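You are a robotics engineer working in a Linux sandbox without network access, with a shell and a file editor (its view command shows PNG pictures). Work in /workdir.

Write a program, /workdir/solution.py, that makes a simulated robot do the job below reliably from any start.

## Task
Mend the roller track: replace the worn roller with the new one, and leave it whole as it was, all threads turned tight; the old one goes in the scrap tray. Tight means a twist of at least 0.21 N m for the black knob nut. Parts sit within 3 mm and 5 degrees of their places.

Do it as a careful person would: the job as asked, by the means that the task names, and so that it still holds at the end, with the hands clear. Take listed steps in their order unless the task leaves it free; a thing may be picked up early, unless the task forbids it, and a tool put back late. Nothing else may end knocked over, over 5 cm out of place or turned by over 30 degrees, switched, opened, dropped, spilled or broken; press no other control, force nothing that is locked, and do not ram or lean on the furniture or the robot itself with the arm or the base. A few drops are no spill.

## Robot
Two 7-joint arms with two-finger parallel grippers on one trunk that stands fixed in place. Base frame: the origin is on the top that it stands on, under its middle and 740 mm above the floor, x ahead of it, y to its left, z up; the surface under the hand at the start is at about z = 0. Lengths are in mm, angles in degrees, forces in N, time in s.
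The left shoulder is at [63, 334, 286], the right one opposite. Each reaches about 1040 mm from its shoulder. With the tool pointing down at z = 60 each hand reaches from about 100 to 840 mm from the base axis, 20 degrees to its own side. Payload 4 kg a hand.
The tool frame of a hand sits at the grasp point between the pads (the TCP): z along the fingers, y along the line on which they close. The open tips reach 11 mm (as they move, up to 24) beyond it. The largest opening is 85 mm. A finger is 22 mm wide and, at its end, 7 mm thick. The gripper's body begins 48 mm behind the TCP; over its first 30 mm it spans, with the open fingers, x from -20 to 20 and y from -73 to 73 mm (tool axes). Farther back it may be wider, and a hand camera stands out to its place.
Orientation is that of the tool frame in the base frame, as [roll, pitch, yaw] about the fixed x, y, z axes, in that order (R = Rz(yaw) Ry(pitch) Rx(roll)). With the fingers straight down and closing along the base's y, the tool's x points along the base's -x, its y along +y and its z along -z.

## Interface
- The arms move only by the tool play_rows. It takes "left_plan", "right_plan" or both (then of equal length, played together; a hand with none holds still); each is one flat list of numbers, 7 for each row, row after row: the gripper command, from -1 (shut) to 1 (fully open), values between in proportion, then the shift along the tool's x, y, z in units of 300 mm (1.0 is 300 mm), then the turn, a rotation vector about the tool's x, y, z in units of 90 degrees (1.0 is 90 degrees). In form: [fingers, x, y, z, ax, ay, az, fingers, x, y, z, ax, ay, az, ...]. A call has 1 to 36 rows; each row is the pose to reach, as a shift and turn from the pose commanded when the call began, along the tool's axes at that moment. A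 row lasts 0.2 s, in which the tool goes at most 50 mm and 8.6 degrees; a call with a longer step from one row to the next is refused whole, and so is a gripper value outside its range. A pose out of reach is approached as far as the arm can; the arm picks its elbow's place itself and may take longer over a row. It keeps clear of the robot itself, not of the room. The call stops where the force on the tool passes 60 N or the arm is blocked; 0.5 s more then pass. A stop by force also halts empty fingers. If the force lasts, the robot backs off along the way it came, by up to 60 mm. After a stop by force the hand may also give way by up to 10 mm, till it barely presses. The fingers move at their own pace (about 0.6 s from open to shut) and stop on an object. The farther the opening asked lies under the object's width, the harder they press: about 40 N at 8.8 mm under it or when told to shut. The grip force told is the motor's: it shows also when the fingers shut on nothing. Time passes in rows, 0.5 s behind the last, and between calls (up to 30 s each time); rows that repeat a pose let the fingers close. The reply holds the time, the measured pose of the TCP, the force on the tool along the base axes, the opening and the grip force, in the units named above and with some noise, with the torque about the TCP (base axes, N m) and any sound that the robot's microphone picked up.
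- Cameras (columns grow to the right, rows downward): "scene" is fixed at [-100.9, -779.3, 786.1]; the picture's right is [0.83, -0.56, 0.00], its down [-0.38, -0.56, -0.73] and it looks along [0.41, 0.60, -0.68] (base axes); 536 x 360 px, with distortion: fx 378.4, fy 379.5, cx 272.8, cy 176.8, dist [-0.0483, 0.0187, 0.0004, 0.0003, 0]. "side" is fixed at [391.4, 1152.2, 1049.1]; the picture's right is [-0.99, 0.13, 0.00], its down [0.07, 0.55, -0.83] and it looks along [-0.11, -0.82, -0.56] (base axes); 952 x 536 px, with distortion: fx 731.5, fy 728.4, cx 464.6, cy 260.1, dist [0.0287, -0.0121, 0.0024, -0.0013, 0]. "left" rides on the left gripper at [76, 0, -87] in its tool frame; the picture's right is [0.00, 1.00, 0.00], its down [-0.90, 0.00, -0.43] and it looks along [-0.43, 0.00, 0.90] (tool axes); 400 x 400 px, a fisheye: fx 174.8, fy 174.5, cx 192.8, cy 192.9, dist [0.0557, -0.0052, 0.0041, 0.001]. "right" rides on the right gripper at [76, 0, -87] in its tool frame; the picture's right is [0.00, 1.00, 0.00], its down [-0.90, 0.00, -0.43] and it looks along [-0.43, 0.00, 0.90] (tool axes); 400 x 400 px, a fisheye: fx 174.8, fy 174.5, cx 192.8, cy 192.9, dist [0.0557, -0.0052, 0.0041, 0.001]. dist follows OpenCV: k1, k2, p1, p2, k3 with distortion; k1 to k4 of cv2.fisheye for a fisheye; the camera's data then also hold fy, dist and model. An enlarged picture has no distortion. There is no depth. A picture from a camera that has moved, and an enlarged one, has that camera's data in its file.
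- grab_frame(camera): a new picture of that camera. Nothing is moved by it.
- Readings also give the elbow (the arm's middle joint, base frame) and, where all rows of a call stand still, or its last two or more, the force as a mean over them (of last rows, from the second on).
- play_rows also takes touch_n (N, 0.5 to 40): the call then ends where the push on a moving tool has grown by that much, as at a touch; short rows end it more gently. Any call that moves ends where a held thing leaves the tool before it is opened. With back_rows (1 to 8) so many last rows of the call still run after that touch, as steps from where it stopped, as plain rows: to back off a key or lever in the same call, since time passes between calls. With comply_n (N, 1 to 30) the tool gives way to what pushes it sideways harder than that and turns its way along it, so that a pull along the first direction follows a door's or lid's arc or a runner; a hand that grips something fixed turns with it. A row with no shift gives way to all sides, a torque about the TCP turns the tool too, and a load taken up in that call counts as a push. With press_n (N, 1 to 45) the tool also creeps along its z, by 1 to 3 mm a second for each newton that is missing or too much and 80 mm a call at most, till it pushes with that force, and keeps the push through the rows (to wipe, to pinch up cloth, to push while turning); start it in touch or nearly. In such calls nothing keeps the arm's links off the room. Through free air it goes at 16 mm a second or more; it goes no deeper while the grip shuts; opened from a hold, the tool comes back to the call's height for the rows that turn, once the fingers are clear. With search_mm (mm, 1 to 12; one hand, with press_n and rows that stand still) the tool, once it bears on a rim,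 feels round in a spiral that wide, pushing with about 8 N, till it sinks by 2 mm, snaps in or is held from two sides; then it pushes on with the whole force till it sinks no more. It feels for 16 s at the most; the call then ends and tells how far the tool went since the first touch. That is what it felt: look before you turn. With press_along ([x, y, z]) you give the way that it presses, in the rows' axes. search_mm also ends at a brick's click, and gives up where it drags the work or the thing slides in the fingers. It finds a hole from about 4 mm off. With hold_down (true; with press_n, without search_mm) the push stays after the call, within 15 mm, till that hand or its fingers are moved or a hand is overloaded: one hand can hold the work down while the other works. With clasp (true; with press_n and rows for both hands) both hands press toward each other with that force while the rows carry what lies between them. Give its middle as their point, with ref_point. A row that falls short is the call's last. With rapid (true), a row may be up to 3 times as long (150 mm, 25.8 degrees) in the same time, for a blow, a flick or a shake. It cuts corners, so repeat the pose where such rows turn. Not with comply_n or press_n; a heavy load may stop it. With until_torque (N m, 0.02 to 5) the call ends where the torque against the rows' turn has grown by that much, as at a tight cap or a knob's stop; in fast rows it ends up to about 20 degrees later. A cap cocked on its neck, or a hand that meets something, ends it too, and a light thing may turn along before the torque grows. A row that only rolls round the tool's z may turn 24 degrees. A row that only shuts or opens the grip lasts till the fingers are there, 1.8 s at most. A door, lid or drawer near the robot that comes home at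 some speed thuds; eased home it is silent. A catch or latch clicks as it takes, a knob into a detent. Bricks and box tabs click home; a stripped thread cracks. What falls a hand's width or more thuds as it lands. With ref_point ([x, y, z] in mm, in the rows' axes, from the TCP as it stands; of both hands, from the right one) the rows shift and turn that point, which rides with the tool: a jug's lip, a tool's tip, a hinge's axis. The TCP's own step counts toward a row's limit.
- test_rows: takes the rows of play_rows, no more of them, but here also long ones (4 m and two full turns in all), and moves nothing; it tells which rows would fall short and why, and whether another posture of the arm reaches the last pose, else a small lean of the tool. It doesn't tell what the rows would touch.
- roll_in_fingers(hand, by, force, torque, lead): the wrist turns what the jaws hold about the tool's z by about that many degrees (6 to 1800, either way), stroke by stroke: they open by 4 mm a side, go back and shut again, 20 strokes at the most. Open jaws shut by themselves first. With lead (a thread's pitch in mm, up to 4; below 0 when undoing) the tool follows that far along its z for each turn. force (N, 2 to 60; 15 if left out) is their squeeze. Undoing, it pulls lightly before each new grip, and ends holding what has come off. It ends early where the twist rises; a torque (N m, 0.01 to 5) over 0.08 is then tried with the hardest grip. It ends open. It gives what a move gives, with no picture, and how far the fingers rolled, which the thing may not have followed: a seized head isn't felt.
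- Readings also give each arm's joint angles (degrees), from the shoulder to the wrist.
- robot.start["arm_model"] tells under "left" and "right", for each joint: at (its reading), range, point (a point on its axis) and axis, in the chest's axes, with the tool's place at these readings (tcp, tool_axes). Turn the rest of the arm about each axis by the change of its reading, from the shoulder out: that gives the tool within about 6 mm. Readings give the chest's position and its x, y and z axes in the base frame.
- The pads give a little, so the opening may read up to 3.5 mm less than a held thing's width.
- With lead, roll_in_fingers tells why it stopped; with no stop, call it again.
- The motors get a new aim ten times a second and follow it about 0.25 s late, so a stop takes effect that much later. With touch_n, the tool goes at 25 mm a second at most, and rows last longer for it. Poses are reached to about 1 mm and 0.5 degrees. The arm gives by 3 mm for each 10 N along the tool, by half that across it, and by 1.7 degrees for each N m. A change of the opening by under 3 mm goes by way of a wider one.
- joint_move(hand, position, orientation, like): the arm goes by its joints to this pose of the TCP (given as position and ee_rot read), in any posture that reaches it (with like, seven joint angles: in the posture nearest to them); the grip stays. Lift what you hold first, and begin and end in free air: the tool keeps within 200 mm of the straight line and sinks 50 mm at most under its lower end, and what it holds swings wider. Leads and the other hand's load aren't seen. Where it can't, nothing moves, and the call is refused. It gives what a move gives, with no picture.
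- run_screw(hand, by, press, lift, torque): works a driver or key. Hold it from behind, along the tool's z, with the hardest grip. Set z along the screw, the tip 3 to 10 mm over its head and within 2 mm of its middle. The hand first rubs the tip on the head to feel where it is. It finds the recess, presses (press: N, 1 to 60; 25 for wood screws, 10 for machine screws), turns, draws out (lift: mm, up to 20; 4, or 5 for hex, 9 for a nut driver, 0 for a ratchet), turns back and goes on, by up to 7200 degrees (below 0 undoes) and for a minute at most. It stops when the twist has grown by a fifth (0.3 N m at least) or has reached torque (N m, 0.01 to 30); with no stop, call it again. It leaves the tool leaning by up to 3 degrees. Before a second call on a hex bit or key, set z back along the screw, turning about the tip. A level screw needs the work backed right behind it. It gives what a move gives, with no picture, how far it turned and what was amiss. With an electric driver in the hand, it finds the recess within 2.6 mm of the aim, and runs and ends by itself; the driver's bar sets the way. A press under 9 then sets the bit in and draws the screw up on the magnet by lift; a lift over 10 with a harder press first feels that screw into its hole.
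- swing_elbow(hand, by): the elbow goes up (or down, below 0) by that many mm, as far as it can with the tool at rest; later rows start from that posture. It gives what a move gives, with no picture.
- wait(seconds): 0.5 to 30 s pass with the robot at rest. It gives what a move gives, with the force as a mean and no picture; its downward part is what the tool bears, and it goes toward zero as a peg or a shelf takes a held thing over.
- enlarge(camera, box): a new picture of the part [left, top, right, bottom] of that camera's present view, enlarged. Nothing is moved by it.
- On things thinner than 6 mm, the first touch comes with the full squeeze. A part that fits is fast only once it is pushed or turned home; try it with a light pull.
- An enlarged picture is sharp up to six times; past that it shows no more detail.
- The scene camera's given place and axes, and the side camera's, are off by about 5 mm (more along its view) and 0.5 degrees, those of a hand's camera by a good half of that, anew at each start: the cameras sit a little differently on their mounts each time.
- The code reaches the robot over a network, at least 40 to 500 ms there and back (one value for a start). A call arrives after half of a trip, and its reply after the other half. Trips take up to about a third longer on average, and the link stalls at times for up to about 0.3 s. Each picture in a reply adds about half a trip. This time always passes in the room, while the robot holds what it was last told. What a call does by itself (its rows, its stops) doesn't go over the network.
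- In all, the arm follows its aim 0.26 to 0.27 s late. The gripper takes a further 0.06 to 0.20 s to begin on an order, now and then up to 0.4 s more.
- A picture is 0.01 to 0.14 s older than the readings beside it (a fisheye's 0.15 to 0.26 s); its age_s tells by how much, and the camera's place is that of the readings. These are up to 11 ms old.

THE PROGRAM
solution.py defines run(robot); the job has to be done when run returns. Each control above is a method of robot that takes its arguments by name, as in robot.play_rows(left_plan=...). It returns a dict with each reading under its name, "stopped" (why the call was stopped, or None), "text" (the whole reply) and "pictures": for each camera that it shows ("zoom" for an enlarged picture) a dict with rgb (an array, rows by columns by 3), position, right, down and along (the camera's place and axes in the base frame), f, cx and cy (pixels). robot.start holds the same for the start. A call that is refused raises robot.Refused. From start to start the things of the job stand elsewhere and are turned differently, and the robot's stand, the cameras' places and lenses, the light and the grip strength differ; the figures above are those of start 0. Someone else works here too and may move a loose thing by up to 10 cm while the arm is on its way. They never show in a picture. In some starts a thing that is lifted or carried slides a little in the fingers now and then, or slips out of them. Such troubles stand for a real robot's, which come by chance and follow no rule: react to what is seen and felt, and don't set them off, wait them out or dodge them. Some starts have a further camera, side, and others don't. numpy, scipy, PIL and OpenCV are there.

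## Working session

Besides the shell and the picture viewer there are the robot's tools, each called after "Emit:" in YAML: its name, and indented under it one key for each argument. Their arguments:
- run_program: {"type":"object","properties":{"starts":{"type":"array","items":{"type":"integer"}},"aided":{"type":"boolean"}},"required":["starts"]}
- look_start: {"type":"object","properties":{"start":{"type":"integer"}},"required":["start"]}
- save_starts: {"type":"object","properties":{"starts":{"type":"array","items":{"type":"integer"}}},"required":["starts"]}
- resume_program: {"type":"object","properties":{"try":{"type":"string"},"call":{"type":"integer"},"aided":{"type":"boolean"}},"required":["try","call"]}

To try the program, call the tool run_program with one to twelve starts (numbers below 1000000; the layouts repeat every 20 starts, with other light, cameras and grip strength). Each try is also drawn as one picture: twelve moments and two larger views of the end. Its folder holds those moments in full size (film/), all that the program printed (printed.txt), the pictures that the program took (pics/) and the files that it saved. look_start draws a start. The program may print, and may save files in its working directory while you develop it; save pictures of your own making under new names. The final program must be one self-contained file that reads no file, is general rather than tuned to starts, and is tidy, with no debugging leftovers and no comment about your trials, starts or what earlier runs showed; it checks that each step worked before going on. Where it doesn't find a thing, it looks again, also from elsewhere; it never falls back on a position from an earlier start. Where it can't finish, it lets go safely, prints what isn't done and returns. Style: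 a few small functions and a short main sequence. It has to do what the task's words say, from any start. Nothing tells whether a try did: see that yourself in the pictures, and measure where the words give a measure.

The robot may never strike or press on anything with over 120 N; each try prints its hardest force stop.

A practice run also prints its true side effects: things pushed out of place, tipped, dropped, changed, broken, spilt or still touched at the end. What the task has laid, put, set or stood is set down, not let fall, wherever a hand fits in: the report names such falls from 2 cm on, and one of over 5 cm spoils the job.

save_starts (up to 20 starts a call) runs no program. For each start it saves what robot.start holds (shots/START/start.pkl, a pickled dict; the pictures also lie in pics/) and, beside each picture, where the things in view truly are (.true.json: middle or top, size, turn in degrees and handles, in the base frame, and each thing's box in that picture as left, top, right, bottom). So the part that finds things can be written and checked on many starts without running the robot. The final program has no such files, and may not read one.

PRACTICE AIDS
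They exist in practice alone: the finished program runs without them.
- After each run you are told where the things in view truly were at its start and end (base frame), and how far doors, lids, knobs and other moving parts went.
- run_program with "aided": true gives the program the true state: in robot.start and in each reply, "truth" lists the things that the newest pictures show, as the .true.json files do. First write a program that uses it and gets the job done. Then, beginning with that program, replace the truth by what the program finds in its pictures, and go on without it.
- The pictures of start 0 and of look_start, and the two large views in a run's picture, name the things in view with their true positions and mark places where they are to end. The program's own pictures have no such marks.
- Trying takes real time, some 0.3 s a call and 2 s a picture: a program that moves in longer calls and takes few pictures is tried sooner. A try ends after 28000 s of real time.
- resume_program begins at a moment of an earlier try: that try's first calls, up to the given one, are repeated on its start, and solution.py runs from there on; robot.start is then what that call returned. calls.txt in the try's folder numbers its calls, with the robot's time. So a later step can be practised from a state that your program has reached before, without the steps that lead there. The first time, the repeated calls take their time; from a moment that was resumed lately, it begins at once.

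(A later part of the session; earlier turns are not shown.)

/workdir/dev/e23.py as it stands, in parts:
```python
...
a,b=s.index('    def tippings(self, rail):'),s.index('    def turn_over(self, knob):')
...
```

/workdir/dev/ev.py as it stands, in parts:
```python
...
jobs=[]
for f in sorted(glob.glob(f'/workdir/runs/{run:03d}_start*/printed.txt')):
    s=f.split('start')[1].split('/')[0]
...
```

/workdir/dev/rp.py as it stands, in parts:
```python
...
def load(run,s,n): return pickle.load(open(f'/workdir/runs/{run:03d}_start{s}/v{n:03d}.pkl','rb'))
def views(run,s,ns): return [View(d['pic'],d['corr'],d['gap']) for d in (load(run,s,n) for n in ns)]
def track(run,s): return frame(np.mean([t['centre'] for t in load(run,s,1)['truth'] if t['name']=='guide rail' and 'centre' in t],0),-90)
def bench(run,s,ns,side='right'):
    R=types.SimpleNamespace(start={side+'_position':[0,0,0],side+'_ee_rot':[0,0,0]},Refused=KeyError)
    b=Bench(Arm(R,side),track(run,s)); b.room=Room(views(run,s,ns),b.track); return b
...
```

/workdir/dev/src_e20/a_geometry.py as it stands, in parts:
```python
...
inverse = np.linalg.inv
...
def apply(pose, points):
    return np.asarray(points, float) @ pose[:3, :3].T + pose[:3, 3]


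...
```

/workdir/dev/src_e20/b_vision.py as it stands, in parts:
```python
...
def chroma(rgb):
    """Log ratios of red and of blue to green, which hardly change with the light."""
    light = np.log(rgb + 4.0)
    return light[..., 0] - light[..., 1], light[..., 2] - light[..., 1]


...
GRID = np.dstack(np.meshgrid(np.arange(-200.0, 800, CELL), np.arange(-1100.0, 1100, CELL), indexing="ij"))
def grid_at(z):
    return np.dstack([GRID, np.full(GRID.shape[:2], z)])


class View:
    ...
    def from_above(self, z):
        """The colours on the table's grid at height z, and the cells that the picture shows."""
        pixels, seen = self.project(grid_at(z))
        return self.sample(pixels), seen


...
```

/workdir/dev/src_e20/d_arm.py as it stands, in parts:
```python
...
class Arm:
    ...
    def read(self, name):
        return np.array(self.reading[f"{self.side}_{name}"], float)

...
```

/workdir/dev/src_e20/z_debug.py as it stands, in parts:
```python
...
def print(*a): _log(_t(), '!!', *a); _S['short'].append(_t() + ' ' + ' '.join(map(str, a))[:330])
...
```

```bash
cd /workdir/dev; cat lg.sh; cat src/z_debug.py; cat src/x_side.py; ./lg.sh 48 739 440 560 200 | grep -v unreachable | head -80
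```

```text
#!/bin/bash
# lg.sh run start t0 t1 [width]
grep -v ' twist \|take_posture.*True\|until_torque' /workdir/runs/$(printf %03d $1)_start$2/log.txt | awk -v a=$3 -v b=$4 '$1+0>=a && $1+0<=b' | sed 's/the force on the tool changed by as much as was asked; the commanded pose is now the measured.*/TOUCH/; s/black knob nut/knob/; s/guide rail/rail/; s/  */ /g' | cut -c1-${5:-220}

# ======================= DEV ONLY =======================
import pickle, functools, traceback, builtins
np.set_printoptions(precision=1, suppress=True, linewidth=200)
_S = dict(n=0, arm=None, truth=None, quiet=0, log=[], short=[])
def _log(*a): _S['log'].append(' '.join(map(str, a)))
def print(*a): _log(_t(), '!!', *a); _S['short'].append(_t() + ' ' + ' '.join(map(str, a))[:330])
def _pp(p): return 'None' if p is None else str(np.r_[p[:3, 3], Rotation.from_matrix(p[:3, :3]).as_euler('ZYX', degrees=True)])
def _t(): return '%6.1f' % (_S['arm'].reading['time_s'] if _S['arm'] else 0)
def _look(self):
    r = self.robot.grab_frame(camera=self.side); _S['truth'] = r.get('truth'); _S['n'] += 1
    pickle.dump(dict(pic=r['pictures'][self.side], truth=r.get('truth'), corr=self.correction, tool=self.pose, gap=self.read('finger_gap')), open('v%03d.pkl' % _S['n'], 'wb'))
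    return View(r['pictures'][self.side], self.correction, self.read('finger_gap'))
Arm.look = _look
_follow = Arm.follow
def _f(self, poses, openings=None, **o):
    _S['arm'] = self
    ok = _follow(self, poses, openings, **o); r = self.reading; n = self.side
    snd = [l for l in r['text'].split('\n') if 'sound' in l or 'hear' in l or 'short' in l or 'reach' in l]
    if o or not ok or snd:
        _log(_t(), '   f', len(poses), list(o), self.coordinates(self.pose), 'lag', (poses[-1] - self.pose)[:3, 3], 'F', r[n + '_contact_force'], 'Tz', r[n + '_ft_torque'][2], 'gap', r[n + '_finger_gap'], r.get(n + '_grasp_force'),
             'J', np.round(r[n + '_joint angles']).astype(int), (r['stopped'] or '')[:130], snd or '')
    return ok
Arm.follow = _f
_names = {id(RAIL): 'guide rail', id(KNOB): 'black knob nut', id(ROLLER): 'roller', id(WORN): 'worn roller', id(TRAY): 'scrap tray'}
def _true(kind, pose):
    T = [t for t in _S['truth'] or [] if t['name'] == _names.get(id(kind)) and 'centre' in t]
    t = min(T, key=lambda t: np.linalg.norm(t['centre'] - pose[:3, 3])) if T and pose is not None else None
    return t and ('TRUE', t['centre'], t['yaw'], t['tilt'])
_fit = fit
def fit(views, kind, pose, spread, mount_spread=(0,) * 6):
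    out = _fit(views, kind, pose, spread, mount_spread)
    if not _S['quiet'] or (_S['quiet'] == 1):
        _log(_t(), '  fit v%03d' % _S['n'], _names.get(id(kind), 'track'), 'guess', _pp(pose), '->', _pp(out[0]), 'sup %.2f' % out[2], _true(kind, out[0]), vector_of(out[1]).round(2).tolist() if any(mount_spread) else '')
    if _S['quiet']: _S['quiet'] += 1
    return out
_locate = Room.locate
def _lc(self, kind, last, *a):
    _S['quiet'] = 1
    try: out = _locate(self, kind, last, *a)
    finally: k, _S['quiet'] = _S['quiet'] - 1, 0
    _log(_t(), '  locate', _names[id(kind)], k, 'fits ->', _pp(out), _true(kind, out))
    return out
Room.locate = _lc
def _trace(cls, name, show=None):
    f = getattr(cls, name)
    @functools.wraps(f)
    def g(self, *a, **k):
        label = a[0].name if a and isinstance(a[0], Part) else ''
        if show is None: _log(_t(), '>', name, label, k or '')
        out = f(self, *a, **k)
        if show: _log(_t(), ' ', name, label, show(self, a, out))
        return out
    setattr(cls, name, g)
for _n in ('take_off', 'scrap', 'put_in', 'screw_on', 'survey', 'recover', 'turn_over', 'roll_over'): _trace(Bench, _n)
_trace(Bench, 'choose', lambda s, a, o: 'pick %s place %s target %s' % (s.arm.coordinates(o[0] @ o[1]), s.arm.coordinates(o[2] @ o[1]), _pp(o[2])))
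_trace(Bench, 'take_hold', lambda s, a, o: o)
_trace(Bench, 'run_down', lambda s, a, o: (o, round(a[0].turns)))
_trace(Bench, 'lower', lambda s, a, o: o)
_trace(Bench, 'deliver', lambda s, a, o: 'sunk %.1f' % o)
_trace(Bench, 'search_gaps', lambda s, a, o: _pp(o))
def _where(robot, kind):
    return [(t['centre'], t['yaw'], t['tilt']) for t in robot.grab_frame(camera='scene').get('truth') or [] if t['name'] == _names[id(kind)] and 'centre' in t]
_trace(Arm, 'twist', lambda s, a, o: '%.2f' % o)
_trace(Arm, 'take_posture', lambda s, a, o: (s.side, o, s.coordinates(a[0]), s.read('joint angles').round()))
_carry0 = Bench.carry
def _c0(self, target):
    r = self.route(self.arm.aim, above(target, self.hold), balls(self.held.kind, self.hold))
    if r is None: print('NO ROUTE', self.held.name)
    else: _log(_t(), '  route', len(r), 'top %.0f' % max(p[2, 3] for p in r))
    return _carry0(self, target)
Bench.carry = _c0
_reaches = Arm.reaches
def _r(self, *legs):
    ok = _reaches(self, *legs)
    if not ok:
        q = [pose for leg in legs for pose in leg[::-(len(leg) * len(legs) // 36 + 1)][::-1]]
        _log('     unreachable', self.coordinates(legs[0][-1]), self.coordinates(q[-1]), len(q), self.robot.test_rows(**self.plan(q, [self.opening] * 36))['text'][:260].replace('\n', ' '))
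    return ok
Arm.reaches = _r
_run = run
def run(robot):
    try: _run(robot)
    except Exception: _log(traceback.format_exc()); _S['short'].append(traceback.format_exc()[-400:])
    open('log.txt', 'w').write('\n'.join(_S['log']) + '\n')
    builtins.print('\n'.join(_S['short'][-16:]), '\nEND', _t(), 'searches', sum('search_mm' in l for l in _S['log']))

_list = list_steps
def list_steps(bench):
    todo = _list(bench)
    for part in bench.parts[2:4]:
        state = {}
        def tip(part, state=state):
            state.setdefault('pose', part.pose)
            poses = bench.tipping(part)
            if not poses:
                state['moved'] = True
                bench.pick_up(part); raise Unfinished('hook moves it')
            source, hold, _ = bench.choose(part); bench.arm.glide(bench.way_to(above(source, hold)))
            part.pose = bench.locate(part, [bench.arm.look()])
            bench.roll_over(part, hold); bench.arm.look(); print('hook tipped', part.name, _true(RAIL, part.pose)); bench.let_go()
        def back(part, state=state):
            if state.get('moved'):
                bench.roll_over = lambda rail, hold: (bench.lift(rail, hold), bench.deliver(state['pose']))
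                with suppress(Unfinished): bench.pick_up(part, state['pose'])
                del bench.roll_over; bench.let_go(); print('hook put back', part.name)
        k = [k for k, t in enumerate(todo) if t[1] is part][1]
        todo[k:k] = [(tip, part), (back, part)]
    return todo
 444.8 choose far rail pick [ 358.1 -409.2 73.5 90.2 0. -0. ] place [292. 40. 27.5 90.2 0. -0. ] target [292. 40. 8. -89.8 0. 0. ]
 447.6 fit v022 rail guess [ 358.1 -409.2 54. -89.8 0. 0. ] -> [ 357.6 -409.7 54. -89.8 0. 0. ] sup 1.00 ('TRUE', [358.0, -410.0, 54.0], -90.0, 0) 
 447.6 locate rail 1 fits -> [ 357.6 -409.7 54. -89.8 0. 0. ] ('TRUE', [358.0, -410.0, 54.0], -90.0, 0)
 451.6 f 10 ['touch_n'] [ 357.5 -410.5 74.7 90.2 -0.1 0.2] lag [ 0.1 0.8 -1.2] F [-0.1, 0.4, 0.5] Tz 0.0 gap 28.1 0.0 J [ -4 25 14 130 -14 26 120] 
 452.6 fit v023 rail guess [ 357.6 -409.7 54. -89.8 0. 0. ] -> [ 358.1 -410.8 54.5 -89.9 0.3 -0. ] sup 1.00 ('TRUE', [358.0, -411.0, 54.0], -90.0, 0) 
 455.5 f 10 ['touch_n'] [ 358.3 -410.9 120.8 90.2 0. -0.1] lag [-0.7 1.2 -1.3] F [0.4, -0.3, -0.1] Tz 0.01 gap 18.0 45.7 J [ 0 18 19 128 -10 36 116] 
 455.5 route 18 top 120
 467.3 f 33 ['touch_n'] [292.3 40.7 44. 90.1 -0.9 0.1] lag [ -0.3 -0.7 -21.5] F [0.5, -1.0, 0.7] Tz 0.0 gap 18.0 45.8 J [ 63 38 8 108 -10 33 42] stopped in row 28 (right hand): the force on the tool c
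 471.2 f 16 ['touch_n'] [291.6 40.5 119.3 90.5 0.8 -0.1] lag [ 0.4 -0.5 0.2] F [-0.6, 0.6, -1.1] Tz 0.02 gap 18.0 45.9 J [ 65 31 10 104 -6 47 38] 
 471.2 lower False
 478.6 f 33 ['touch_n'] [292.1 39.8 43.9 90.1 -0.2 -0.1] lag [ -0.1 0.2 -21.4] F [-0.4, -0.5, 0.6] Tz -0.04 gap 18.0 46.4 J [ 63 38 8 108 -9 34 41] stopped in row 29 (right hand): the force on the too
 482.4 f 16 ['touch_n'] [291.7 41.3 118.4 90.1 0.9 -0. ] lag [ 0.3 -1.3 1.1] F [0.5, 0.0, -1.5] Tz 0.01 gap 18.0 45.7 J [ 65 31 10 104 -6 47 38] 
 482.4 lower False
 482.4 !! Trouble: the far rail does not go down into its place.
 482.4 > recover 
 482.4 choose far rail pick [292. 40. 119.5 90.2 0. -0. ] place [148. 100. 27.5 90.2 0. -0. ] target [148. 100. 8. -89.8 0. 0. ]
 482.4 route 8 top 120
 492.8 f 33 ['touch_n'] [147.4 99.5 38.1 90.6 0.5 -0.1] lag [ 0.6 0.5 -15.6] F [0.4, -1.4, -1.1] Tz 0.02 gap 18.0 45.8 J [ 84 40 9 107 -10 34 21] stopped in row 30 (right hand): the force on the tool 
 492.8 lower True
 495.6 deliver sunk -10.6
 495.6 > survey {'wide': False}
 506.9 fit v026 rail guess [148. 100. 8. -89.8 0. 0. ] -> [145.9 98.7 8. -89.3 0. 0. ] sup 0.59 ('TRUE', [148.0, 100.0, 8.0], -90.0, 0) 
 506.9 locate rail 11 fits -> [145.9 98.7 8. -89.3 0. 0. ] ('TRUE', [148.0, 100.0, 8.0], -90.0, 0)
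 506.9 > take_off far rail 
 506.9 > survey {'wide': False}
 517.4 > scrap worn roller 
 517.4 fit v029 scrap tray guess [ 302.2 -710.9 17.5 0.2 0. 0. ] -> [ 302.3 -709.8 17.5 0. 0. 0. ] sup 0.62 None 
 517.4 locate scrap tray 3 fits -> [ 302.3 -709.8 17.5 0. 0. 0. ] None
 523.1 choose worn roller pick [ 290.4 -484.5 51.5 0.2 0. -0. ] place [ 302.3 -709.8 33. 0. 0. -0. ] target [ 302.3 -709.8 17.5 0. 0. 0. ]
 529.2 f 13 ['touch_n'] [ 290.1 -483.6 51.4 0.1 0.1 -0. ] lag [ 0.3 -0.9 0.1] F [-0.6, 0.3, 0.7] Tz 0.0 gap 38.3 0.1 J [-39 27 -6 137 10 17 24] 
 533.7 f 13 ['touch_n'] [ 290.1 -484.7 115.2 -0. 0. -0. ] lag [0.3 0.2 0.3] F [0.0, 0.3, -1.8] Tz 0.0 gap 27.4 46.3 J [-43 16 -11 132 6 32 28] 
 533.7 route 10 top 116
 536.6 fit v030 scrap tray guess [ 302.3 -709.8 17.5 0. 0. 0. ] -> [ 300.2 -709.3 17.5 0.2 0. 0. ] sup 0.67 ('TRUE', [300.0, -710.0, 18.0], -90.0, 0) 
 536.6 locate scrap tray 6 fits -> [ 300.2 -709.3 17.5 0.2 0. 0. ] ('TRUE', [300.0, -710.0, 18.0], -90.0, 0)
 536.6 route 3 top 116
 546.9 f 30 ['touch_n'] [ 303.1 -710. 33.9 0.1 0.1 -0. ] lag [-0.8 0.2 -5.9] F [-1.5, 0.3, 0.0] Tz 0.02 gap 27.4 45.5 J [-61 41 -6 105 7 34 52] stopped in row 30 (right hand): the force on the tool ch
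 546.9 lower True
 550.1 deliver sunk -0.9
 550.1 fit v031 scrap tray guess [ 302.3 -709.8 17.5 0. 0. 0. ] -> [ 299.8 -709.2 17.5 0.3 0. 0. ] sup 0.60 ('TRUE', [300.0, -710.0, 18.0], -90.0, 0) 
 550.1 locate scrap tray 5 fits -> [ 300. -710.2 17.5 0.3 0.7 0. ] ('TRUE', [300.0, -710.0, 18.0], -90.0, 0)
 550.1 > survey {'wide': False}
```

```bash
cd /workdir/dev; ./lg.sh 48 739 200 445 190 | grep -v unreachable | grep -v ' f [0-9]* \[\] ' | tail -40; ls /workdir/runs/048_start739 | head -50; cat /workdir/runs/048_start739/printed.txt
```

```text
 246.4 f 4 ['touch_n'] [ 223.4 -407.3 120.3 33.7 15.1 -0.2] lag [ 1.6 -0.5 0.2] F [0.2, 0.7, -0.6] Tz 0.0 gap 27.6 46.0 J [-25 13 -20 140 21 42 21] 
 246.4 choose near knob pick [ 225. -407.8 120.5 33.8 15. -0. ] place [ 222.5 -125.5 28. 45.2 15. -0. ] target [ 220. -128. 7.5 45.2 0. 0. ]
 246.4 route 12 top 121
 258.2 f 33 ['touch_n'] [ 221.8 -124.1 28. 45.2 15.1 -0.1] lag [ 0.7 -1.4 -5. ] F [-0.5, 0.0, 0.9] Tz 0.0 gap 27.6 46.1 J [ 31 39 -26 126 24 36 -31] stopped in row 33 (right hand): the force
 258.2 lower True
 261.3 deliver sunk 0.0
 261.3 > survey {'wide': False}
 271.7 > take_off far knob 
 284.7 f 7 ['touch_n'] [ 357.8 -409.4 87.5 -154.6 0. 0.1] lag [0.3 0.2 0.5] F [0.7, -0.5, 0.4] Tz -0.06 gap 38.5 0.1 J [ -20 23 -6 129 5 28 -145] 
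 285.9 take_hold far knob (0, 140)
 368.1 f 5 ['touch_n'] [ 358.6 -408.1 117.6 125.1 0.1 -0.1] lag [-0.5 -1.1 0.9] F [-0.5, -0.4, -0.3] Tz -0.04 gap 26.0 45.9 J [-67 49 -83 126 58 63 76] 
 368.1 choose far knob pick [ 358.1 -409.2 118.5 125.1 0. -0. ] place [364. -80. 26. 90.2 0. -0. ] target [364. -80. 7.5 90.2 0. 0. ]
 368.1 route 13 top 118
 380.3 f 33 ['touch_n'] [364.2 -79.9 26. 90.2 0.1 0.2] lag [-0.2 -0.1 -5. ] F [0.6, 0.2, 0.7] Tz -0.01 gap 26.0 45.6 J [ 6 51 -51 115 59 45 -3] stopped in row 33 (right hand): the force on t
 380.3 lower True
 383.2 deliver sunk -0.0
 383.2 > survey {'wide': False}
 395.3 > take_off near rail 
 399.8 choose near rail pick [ 222.1 -415.4 76. -89.8 25. -0. ] place [ 136. -601.7 29.9 -89.8 25. -0. ] target [ 136. -596. 8. -89.8 0. 0. ]
 402.6 fit v017 rail guess [ 222.1 -409.7 54. -89.8 0. 0. ] -> [ 222.5 -409.1 54. -89.9 0. 0. ] sup 1.00 ('TRUE', [222.0, -410.0, 54.0], -90.0, 0) 
 402.6 locate rail 1 fits -> [ 222.5 -409.1 54. -89.9 0. 0. ] ('TRUE', [222.0, -410.0, 54.0], -90.0, 0)
 406.6 f 10 ['touch_n'] [ 223.5 -414.5 76.5 -89.8 25.1 -0. ] lag [-1. -0.3 -0.5] F [0.7, 1.4, 0.6] Tz 0.01 gap 27.6 0.0 J [-56 27 -4 138 -22 37 -17] 
 407.9 fit v018 rail guess [ 222.5 -409.1 54. -89.9 0. 0. ] -> [ 222.9 -409. 54.6 -89.8 -0.2 -0. ] sup 1.00 ('TRUE', [223.0, -410.0, 54.0], -90.0, 0) 
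 410.8 f 10 ['touch_n'] [ 221.7 -415.9 122. -89.8 25. -0. ] lag [ 0.8 1.1 -0.1] F [0.1, -0.3, -1.1] Tz 0.0 gap 17.8 46.3 J [-55 18 -2 136 -19 48 -21] 
 410.8 route 9 top 122
 421.8 f 33 ['touch_n'] [ 136.3 -600.9 30.8 -89.9 25.1 -0. ] lag [-0.3 -0.8 -5.9] F [1.0, 1.0, 0.4] Tz -0.02 gap 17.8 45.3 J [-75 42 6 114 -10 49 -1] stopped in row 33 (right hand): the forc
 421.8 lower True
 424.9 deliver sunk -0.9
 424.9 > survey {'wide': False}
 435.0 > take_off far rail 
 444.8 choose far rail pick [ 358.1 -409.2 73.5 90.2 0. -0. ] place [292. 40. 27.5 90.2 0. -0. ] target [292. 40. 8. -89.8 0. 0. ]
calls.txt
film
film.png
log.txt
pics
printed.txt
solution.py
v001.pkl
v002.pkl
v003.pkl
v004.pkl
v005.pkl
v006.pkl
v007.pkl
v008.pkl
v009.pkl
v010.pkl
v011.pkl
v012.pkl
v013.pkl
v014.pkl
v015.pkl
v016.pkl
v017.pkl
v018.pkl
v019.pkl
v020.pkl
v021.pkl
v022.pkl
v023.pkl
v024.pkl
v025.pkl
v026.pkl
v027.pkl
v028.pkl
v029.pkl
v030.pkl
v031.pkl
v032.pkl
v033.pkl
v034.pkl
v035.pkl
v036.pkl
v037.pkl
v038.pkl
v039.pkl
v040.pkl
v041.pkl
v042.pkl
v043.pkl
 482.4 Trouble: the far rail does not go down into its place.
 639.1 hook tipped far rail ('TRUE', [165.0, 100.0, 9.0], -89.0, 90)
 703.8 Trouble: the far rail lay on its side.
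 791.5 Trouble: the near rail is not in the fingers.
 841.0 hook tipped near rail ('TRUE', [102.0, -617.0, 9.0], -92.0, 90)
 893.4 hook put back near rail
 988.0 Trouble: the near rail lay on its side. 
END 1434.0 searches 4
```

```bash
cd /workdir/dev; cat mp.py; cat rp.py
```

```text
import sys,re
from rp import *
ims=[]
for a in sys.argv[1:]:
    run,s=map(int,a.split(':'))
    log=open(f'/workdir/runs/{run:03d}_start{s}/log.txt').read()
    n=int(re.findall(r'fit v(\d+)',log.split('> put_in far rail')[0])[-1])
    b=bench(run,s,[n-2,n-1,n]); t=b.room.top
    im=np.dstack([np.clip(t+50,0,255)]*3).astype(np.uint8); im[t>=400]=(0,0,160)
    L=[v.from_above(0) for v in b.room.views]; ph=(sum(r*m[...,None] for r,m in L)/np.maximum(sum(m*1 for r,m in L),1)[...,None]).astype(np.uint8)
    free=np.argwhere(t<600); print(s,'table',GRID[tuple(free.min(0))],GRID[tuple(free.max(0))])
    ims.append(np.hstack([x[:230,:400][::-1,::-1] for x in (im,ph)]))
cv2.imwrite('/tmp/a.png',np.vstack([np.hstack(ims[k:k+2]) for k in range(0,len(ims),2)]))
import sys,pickle,numpy as np,cv2,types
for f in ('a_geometry','b_vision','c_room','d_arm','e_job'): exec(open(f'/workdir/dev/src/{f}.py').read())
np.set_printoptions(precision=1,suppress=True,linewidth=200)
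def load(run,s,n): return pickle.load(open(f'/workdir/runs/{run:03d}_start{s}/v{n:03d}.pkl','rb'))
def views(run,s,ns): return [View(d['pic'],d['corr'],d['gap']) for d in (load(run,s,n) for n in ns)]
def track(run,s): return frame(np.mean([t['centre'] for t in load(run,s,1)['truth'] if t['name']=='guide rail' and 'centre' in t],0),-90)
def bench(run,s,ns,side='right'):
    R=types.SimpleNamespace(start={side+'_position':[0,0,0],side+'_ee_rot':[0,0,0]},Refused=KeyError)
    b=Bench(Arm(R,side),track(run,s)); b.room=Room(views(run,s,ns),b.track); return b
def show(b,poses,shape,out='/tmp/a.png'):
    t=b.room.top; im=np.dstack([np.clip(t+50,0,255)]*3).astype(np.uint8); im[t>=400]=(0,0,160); im=cv2.resize(im,None,fx=3,fy=3,interpolation=0)
    for p in poses:
        for q in shape:
            c=apply(p,q[:3]); ij=(c[:2]-GRID[0,0])/CELL*3
            if c[2]-q[3]<140: cv2.circle(im,(int(ij[1]),int(ij[0])),int(q[3]/CELL*3),(0,255,0),1)
    cv2.imwrite(out,im[::-1,::-1][:,500:])
```

```bash
cd /workdir/dev; cat > t5.py <<'E'
from rp import *
run,s=48,739
for n in (1,19,20,21,23,24,25,26):
    print(n,[(t['name'],t.get('centre'),t.get('yaw')) for t in load(run,s,n)['truth'] or [] if t['name'] not in ('guide rail',) and not (t['name']=='roller' and t.get('centre',[0,0,0])[2]==36)])
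ims=[]
for ns in ([19,20,21],[24,25,26]):
    b=bench(run,s,ns); t=b.room.top
    im=np.dstack([np.clip(t+50,0,255)]*3).astype(np.uint8); im[t>=400]=(0,0,160)
    L=[v.from_above(0) for v in b.room.views]; ph=(sum(r*m[...,None] for r,m in L)/np.maximum(sum(m*1 for r,m in L),1)[...,None]).astype(np.uint8)
    ims.append(np.hstack([x[:230,:400][::-1,::-1] for x in (im,ph)]))
cv2.imwrite('/tmp/a.png',cv2.resize(np.vstack(ims),None,fx=1.7,fy=1.7)[...,::-1])
E
python3 t5.py
```

```text
1 [('roller', [402.0, -180.0, 28.0], -89.0), ('black knob nut', [222.0, -410.0, 70.0], -90.0), ('black knob nut', [358.0, -410.0, 70.0], -90.0), ('worn roller', [290.0, -485.0, 36.0], -90.0), ('scrap tray', None, -90.0), ('leaflet', [534.0, -493.0, 133.0], -92.0), ('roller rest', [402.0, -179.0, 17.0], -89.0), ('yellow cell nest', [275.0, 742.0, 6.0], -90.0), ('scrap tray', [300.0, -710.0, 18.0], -90.0)]
19 [('roller', [402.0, -180.0, 28.0], -89.0), ('black knob nut', [220.0, -126.0, 8.0], 38.0), ('black knob nut', [364.0, -79.0, 8.0], -111.0), ('worn roller', [290.0, -485.0, 36.0], -90.0), ('scrap tray', None, -90.0), ('scrap tray', [300.0, -710.0, 18.0], -90.0), ('leaflet', [534.0, -493.0, 133.0], -92.0), ('yellow cell nest', [275.0, 742.0, 6.0], -90.0), ('blue cell nest', [275.0, 827.0, 6.0], -90.0)]
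20 [('roller', [402.0, -180.0, 28.0], -89.0), ('black knob nut', [220.0, -126.0, 8.0], 38.0), ('black knob nut', [364.0, -79.0, 8.0], -111.0), ('worn roller', [290.0, -485.0, 36.0], -90.0), ('scrap tray', None, -90.0), ('leaflet', [534.0, -493.0, 133.0], -92.0), ('roller rest', [402.0, -179.0, 17.0], -89.0), ('yellow cell nest', [275.0, 742.0, 6.0], -90.0), ('scrap tray', [300.0, -710.0, 18.0], -90.0)]
21 [('roller', [402.0, -180.0, 28.0], -89.0), ('black knob nut', [220.0, -126.0, 8.0], 38.0), ('black knob nut', [364.0, -79.0, 8.0], -111.0), ('worn roller', [290.0, -485.0, 36.0], -90.0), ('scrap tray', None, -90.0), ('roller rest', [402.0, -179.0, 17.0], -89.0), ('signal lamp', [370.0, 120.0, 45.0], -90.0), ('contact head', [370.0, 170.0, 29.0], -90.0)]
23 [('roller', [402.0, -180.0, 28.0], -89.0), ('black knob nut', [220.0, -126.0, 8.0], 38.0), ('black knob nut', [364.0, -79.0, 8.0], -111.0), ('worn roller', [290.0, -485.0, 36.0], -90.0), ('scrap tray', None, -90.0), ('leaflet', [534.0, -493.0, 133.0], -92.0), ('roller rest', [402.0, -179.0, 17.0], -89.0), ('scrap tray', [300.0, -710.0, 18.0], -90.0)]
24 [('roller', [402.0, -180.0, 28.0], -89.0), ('black knob nut', [220.0, -126.0, 8.0], 38.0), ('black knob nut', [364.0, -79.0, 8.0], -111.0), ('worn roller', [290.0, -485.0, 36.0], -90.0), ('scrap tray', None, -90.0), ('roller rest', [402.0, -179.0, 17.0], -89.0), ('signal lamp', [370.0, 120.0, 45.0], -90.0), ('contact head', [370.0, 170.0, 29.0], -90.0)]
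25 [('roller', [402.0, -180.0, 28.0], -89.0), ('black knob nut', [220.0, -126.0, 8.0], 38.0), ('black knob nut', [364.0, -79.0, 8.0], -111.0), ('worn roller', [290.0, -485.0, 36.0], -90.0), ('scrap tray', None, -90.0), ('leaflet', [534.0, -493.0, 133.0], -92.0), ('roller rest', [402.0, -179.0, 17.0], -89.0), ('yellow cell nest', [275.0, 742.0, 6.0], -90.0), ('scrap tray', [300.0, -710.0, 18.0], -90.0)]
26 [('roller', [402.0, -180.0, 28.0], -89.0), ('black knob nut', [220.0, -126.0, 8.0], 38.0), ('black knob nut', [364.0, -79.0, 8.0], -111.0), ('worn roller', [290.0, -485.0, 36.0], -90.0), ('scrap tray', None, -90.0), ('scrap tray', [300.0, -710.0, 18.0], -90.0), ('leaflet', [534.0, -493.0, 133.0], -92.0), ('yellow cell nest', [275.0, 742.0, 6.0], -90.0), ('blue cell nest', [275.0, 827.0, 6.0], -90.0)]
```

View /tmp/a.png

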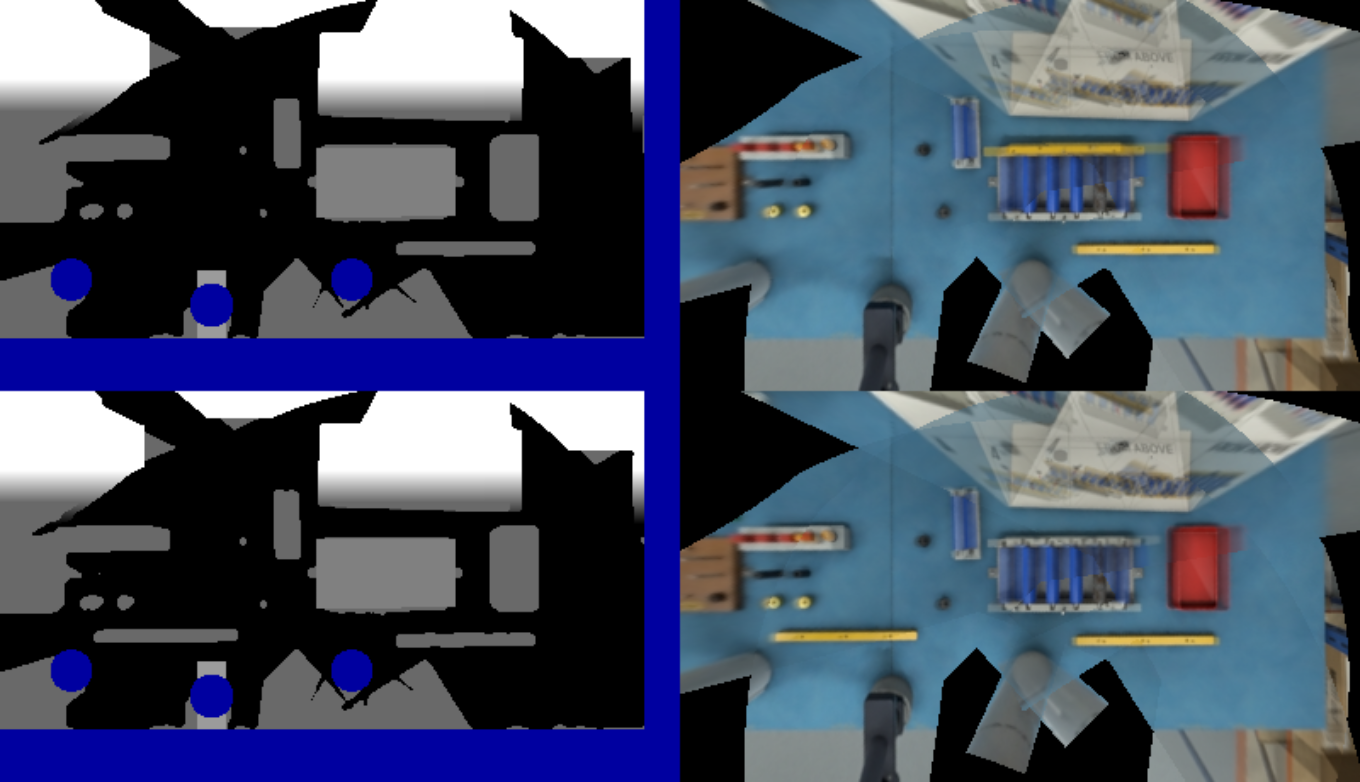

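```bash
cd /workdir/dev; cat > t5.py <<'E'
from rp import *
run,s=48,739
for n in range(26,44):
    print(n,[(t['name'],t.get('centre'),t.get('yaw')) for t in load(run,s,n)['truth'] or [] if t['name'] in ('scrap tray',) and 'centre' in t])
V=views(run,s,[19,20,21])
for v in V:
    rgb,seen=v.from_above(0)
    i=int((290+200)/4); 
    print([ (int(GRID[i,j,1]),rgb[i,j].astype(int).tolist()) for j in range(int((160+1100)/4),int((340+1100)/4),3) if seen[i,j]])
cv2.imwrite('/tmp/a.png',np.hstack([cv2.resize(load(run,s,n)['pic']['rgb'],None,fx=1.6,fy=1.6) for n in (20,21)])[...,::-1])
E
python3 t5.py; ls /workdir/runs/048_start739/ | tail -3; sed -n 1,30p judge.py
```

```text
26 [('scrap tray', [300.0, -710.0, 18.0], -90.0)]
27 [('scrap tray', [300.0, -710.0, 18.0], -90.0)]
28 [('scrap tray', [300.0, -710.0, 18.0], -90.0)]
29 []
30 [('scrap tray', [300.0, -710.0, 18.0], -90.0)]
31 [('scrap tray', [300.0, -710.0, 18.0], -90.0)]
32 [('scrap tray', [300.0, -710.0, 18.0], -90.0)]
33 [('scrap tray', [300.0, -710.0, 18.0], -90.0)]
34 []
35 []
36 []
37 [('scrap tray', [300.0, -710.0, 18.0], -90.0)]
38 [('scrap tray', [300.0, -710.0, 18.0], -90.0)]
39 [('scrap tray', [300.0, -710.0, 18.0], -90.0)]
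40 [('scrap tray', [300.0, -710.0, 18.0], -90.0)]
41 []
42 []
43 []
[]
[(160, [69, 114, 140]), (172, [64, 104, 129]), (184, [46, 76, 95]), (196, [5, 22, 32]), (208, [12, 22, 29]), (220, [18, 27, 32]), (232, [25, 34, 39]), (244, [44, 52, 55]), (256, [43, 51, 56]), (268, [17, 26, 31]), (280, [18, 27, 33]), (292, [19, 28, 34]), (304, [30, 38, 44]), (316, [52, 60, 65]), (328, [82, 88, 90])]
[(160, [73, 122, 148]), (172, [69, 114, 140]), (184, [60, 101, 124]), (196, [9, 24, 33]), (208, [20, 28, 34]), (220, [35, 37, 37]), (232, [58, 78, 90]), (244, [64, 104, 129]), (256, [36, 61, 77])]
v096.pkl
v097.pkl
v098.pkl
"""Reads a run's logs and saved views: last seen leaflet/tray positions against the first."""
import sys,glob,pickle,re,numpy as np
for d in sorted(glob.glob(f'/workdir/runs/{int(sys.argv[1]):03d}_start*')):
    first,last={}, {}
    for f in sorted(glob.glob(d+'/v*.pkl')):
        for t in pickle.load(open(f,'rb'))['truth'] or []:
            if t['name'] in('leaflet','scrap tray','roller rest') and 'centre' in t and abs(t['centre'][1])<800 and (t['name']!='leaflet' or t['centre'][1]<200):
                first.setdefault(t['name'],t); last[t['name']]=t
    print(d[-8:],{k:(round(float(np.linalg.norm(np.subtract(first[k]['centre'],last[k]['centre'])))),last[k]['yaw']-first[k]['yaw']) for k in first})
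```

View /tmp/a.png

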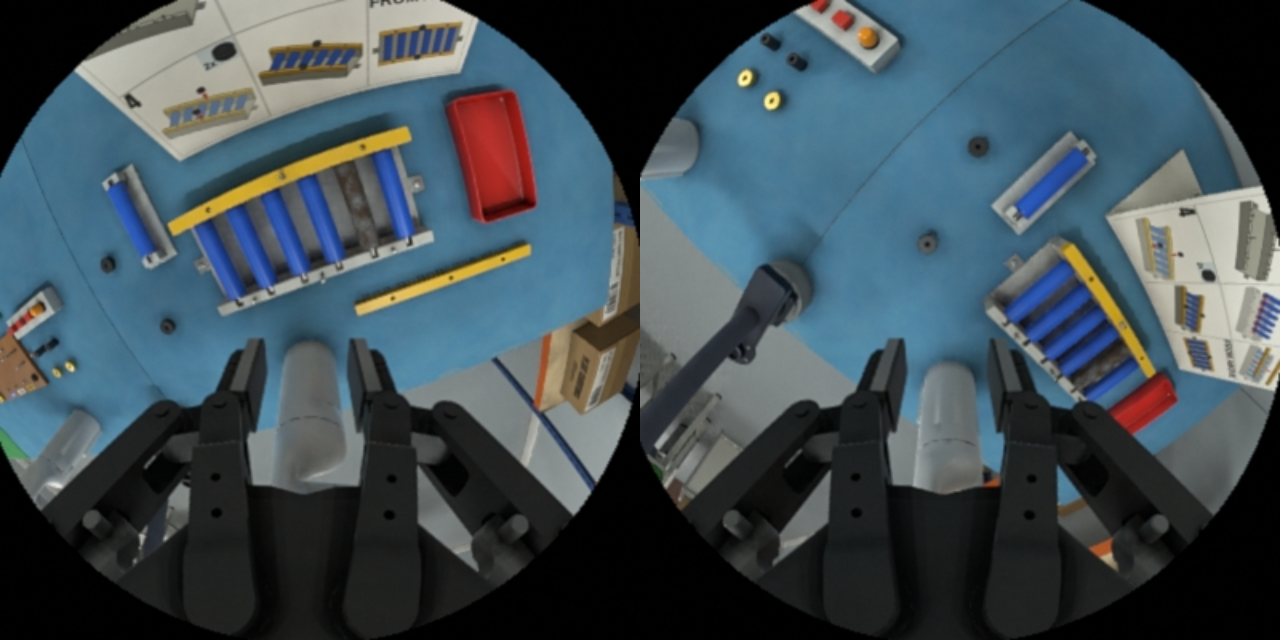

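```bash
cd /workdir/dev; cp -r src src_e23; cat > t5.py <<'E'
from rp import *
import glob,re
run,s=48,739
print([(n,[t.get('centre') for t in load(run,s,n)['truth'] or [] if t['name'] in ('scrap tray',) and 'centre' in t]) for n in range(44,99,2)])
ims=[]
for run in (42,44):
  for d in sorted(glob.glob(f'/workdir/runs/{run:03d}_start*')):
    s=int(d.split('start')[1])
    log=open(d+'/log.txt').read()
    n=int(re.findall(r'fit v(\d+)',log.split('> take_off far rail')[1])[0])
    V=views(run,s,[n-3,n-2,n-1]); T=track(run,s)
    along, across, _ = np.moveaxis(apply(inverse(T), grid_at(0)), -1, 0)
    L=[v.from_above(0) for v in V]
    in_front = (abs(along) < 400) & (across < -85) & (across > -200)
    matrgb=np.median(np.vstack([rgb[seen&in_front] for rgb,seen in L]),axis=0)
    mat=np.array(chroma(matrgb))
    tint=[seen&(np.linalg.norm(np.dstack(chroma(rgb))-mat,axis=2)<0.4*np.linalg.norm(mat)) for rgb,seen in L]
    ratio=np.max([b*rgb[...,1]/matrgb[1] for b,(rgb,seen) in zip(tint,L)],axis=0)
    im=np.zeros(ratio.shape+(3,),np.uint8); im[ratio>0]=(0,0,255); im[ratio>0.4]=(0,160,255); im[ratio>0.5]=(0,255,255); im[ratio>0.6]=(160,160,160)
    im=im[:200,:400][::-1,::-1].copy(); cv2.putText(im,str(s),(5,195),0,0.5,(255,255,255)); ims.append(im)
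cv2.imwrite('/tmp/a.png',np.vstack([np.hstack(ims[k:k+4]) for k in range(0,24,4)]))
E
python3 t5.py; ./lg.sh 48 739 740 1000 170 | grep -v unreachable | grep -v ' f [0-9]* \[\] ' | grep 'choose\|!!\|locate\|roll_over'
```

```text
[(44, []), (46, [[300.0, -710.0, 18.0]]), (48, [[300.0, -710.0, 18.0]]), (50, []), (52, []), (54, []), (56, [[300.0, -710.0, 18.0]]), (58, []), (60, [[300.0, -710.0, 18.0]]), (62, [[300.0, -710.0, 18.0]]), (64, []), (66, [[326.0, -725.0, 18.0]]), (68, []), (70, [[330.0, -728.0, 18.0]]), (72, []), (74, []), (76, [[330.0, -728.0, 18.0]]), (78, [[330.0, -728.0, 18.0]]), (80, []), (82, [[330.0, -728.0, 18.0]]), (84, []), (86, [[330.0, -728.0, 18.0]]), (88, [[330.0, -728.0, 18.0]]), (90, []), (92, []), (94, [[330.0, -728.0, 18.0]]), (96, []), (98, [[330.0, -728.0, 18.0]])]
 774.7 locate rail 11 fits -> [ 135.8 -597.1 8. -89.7 0. 0. ] ('TRUE', [136.0, -597.0, 8.0], -90.0, 0)
 781.6 choose near rail pick [ 135.8 -597.1 27.5 -89.7 0. -0. ] place [ 28. -764. 27.5 -89.8 0. -0. ] target [ 28. -764. 8. -89.8 0. 0. ]
 784.5 locate rail 1 fits -> [ 136.3 -596.1 8. -89.7 0. 0. ] ('TRUE', [136.0, -597.0, 8.0], -90.0, 0)
 791.5 !! Trouble: the near rail is not in the fingers.
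 804.1 locate rail 11 fits -> [ 79. -615.6 8. -91.6 0. 0. ] ('TRUE', [84.0, -615.0, 8.0], -92.0, 0)
 817.9 choose near rail pick [ 79. -615.6 27.5 -91.6 0. -0. ] place [ 148. -812. 27.5 -89.8 0. -0. ] target [ 148. -812. 8. -89.8 0. 0. ]
 820.9 locate rail 1 fits -> [ 84.9 -614.6 8. -91.4 0. 0. ] ('TRUE', [84.0, -615.0, 8.0], -92.0, 0)
 820.9 > roll_over near rail 
 841.0 !! hook tipped near rail ('TRUE', [102.0, -617.0, 9.0], -92.0, 90)
 855.0 locate rail 11 fits -> [ 94.4 -616.5 8. -92.2 0. 0. ] ('TRUE', [102.0, -617.0, 9.0], -92.0, 90)
 864.4 choose near rail pick [ 94.4 -616.5 27.5 -92.2 0. 0. ] place [ 135.8 -597.1 27.5 -89.7 0. -0. ] target [ 135.8 -597.1 8. -89.7 0. 0. ]
 867.2 locate rail 1 fits -> [ 102.6 -616.1 8. -92. 0. 0. ] ('TRUE', [102.0, -617.0, 9.0], -92.0, 90)
 893.4 !! hook put back near rail
 903.3 locate rail 11 fits -> None None
 943.6 locate rail 11 fits -> [ 136.6 -599.3 8. -89.4 0. 0. ] ('TRUE', [136.0, -599.0, 9.0], -90.0, 90)
 956.5 choose near rail pick [ 136.6 -605. 29.9 -89.4 25. -0. ] place [ 222.1 -415.4 76. -89.8 25. -0. ] target [ 222.1 -409.7 54. -89.8 0. 0. ]
 959.4 locate rail 11 fits -> [ 136.5 -597.2 8. -89.5 0. 0. ] ('TRUE', [136.0, -599.0, 9.0], -90.0, 90)
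 968.4 > roll_over near rail 
 988.0 !! Trouble: the near rail lay on its side.
```

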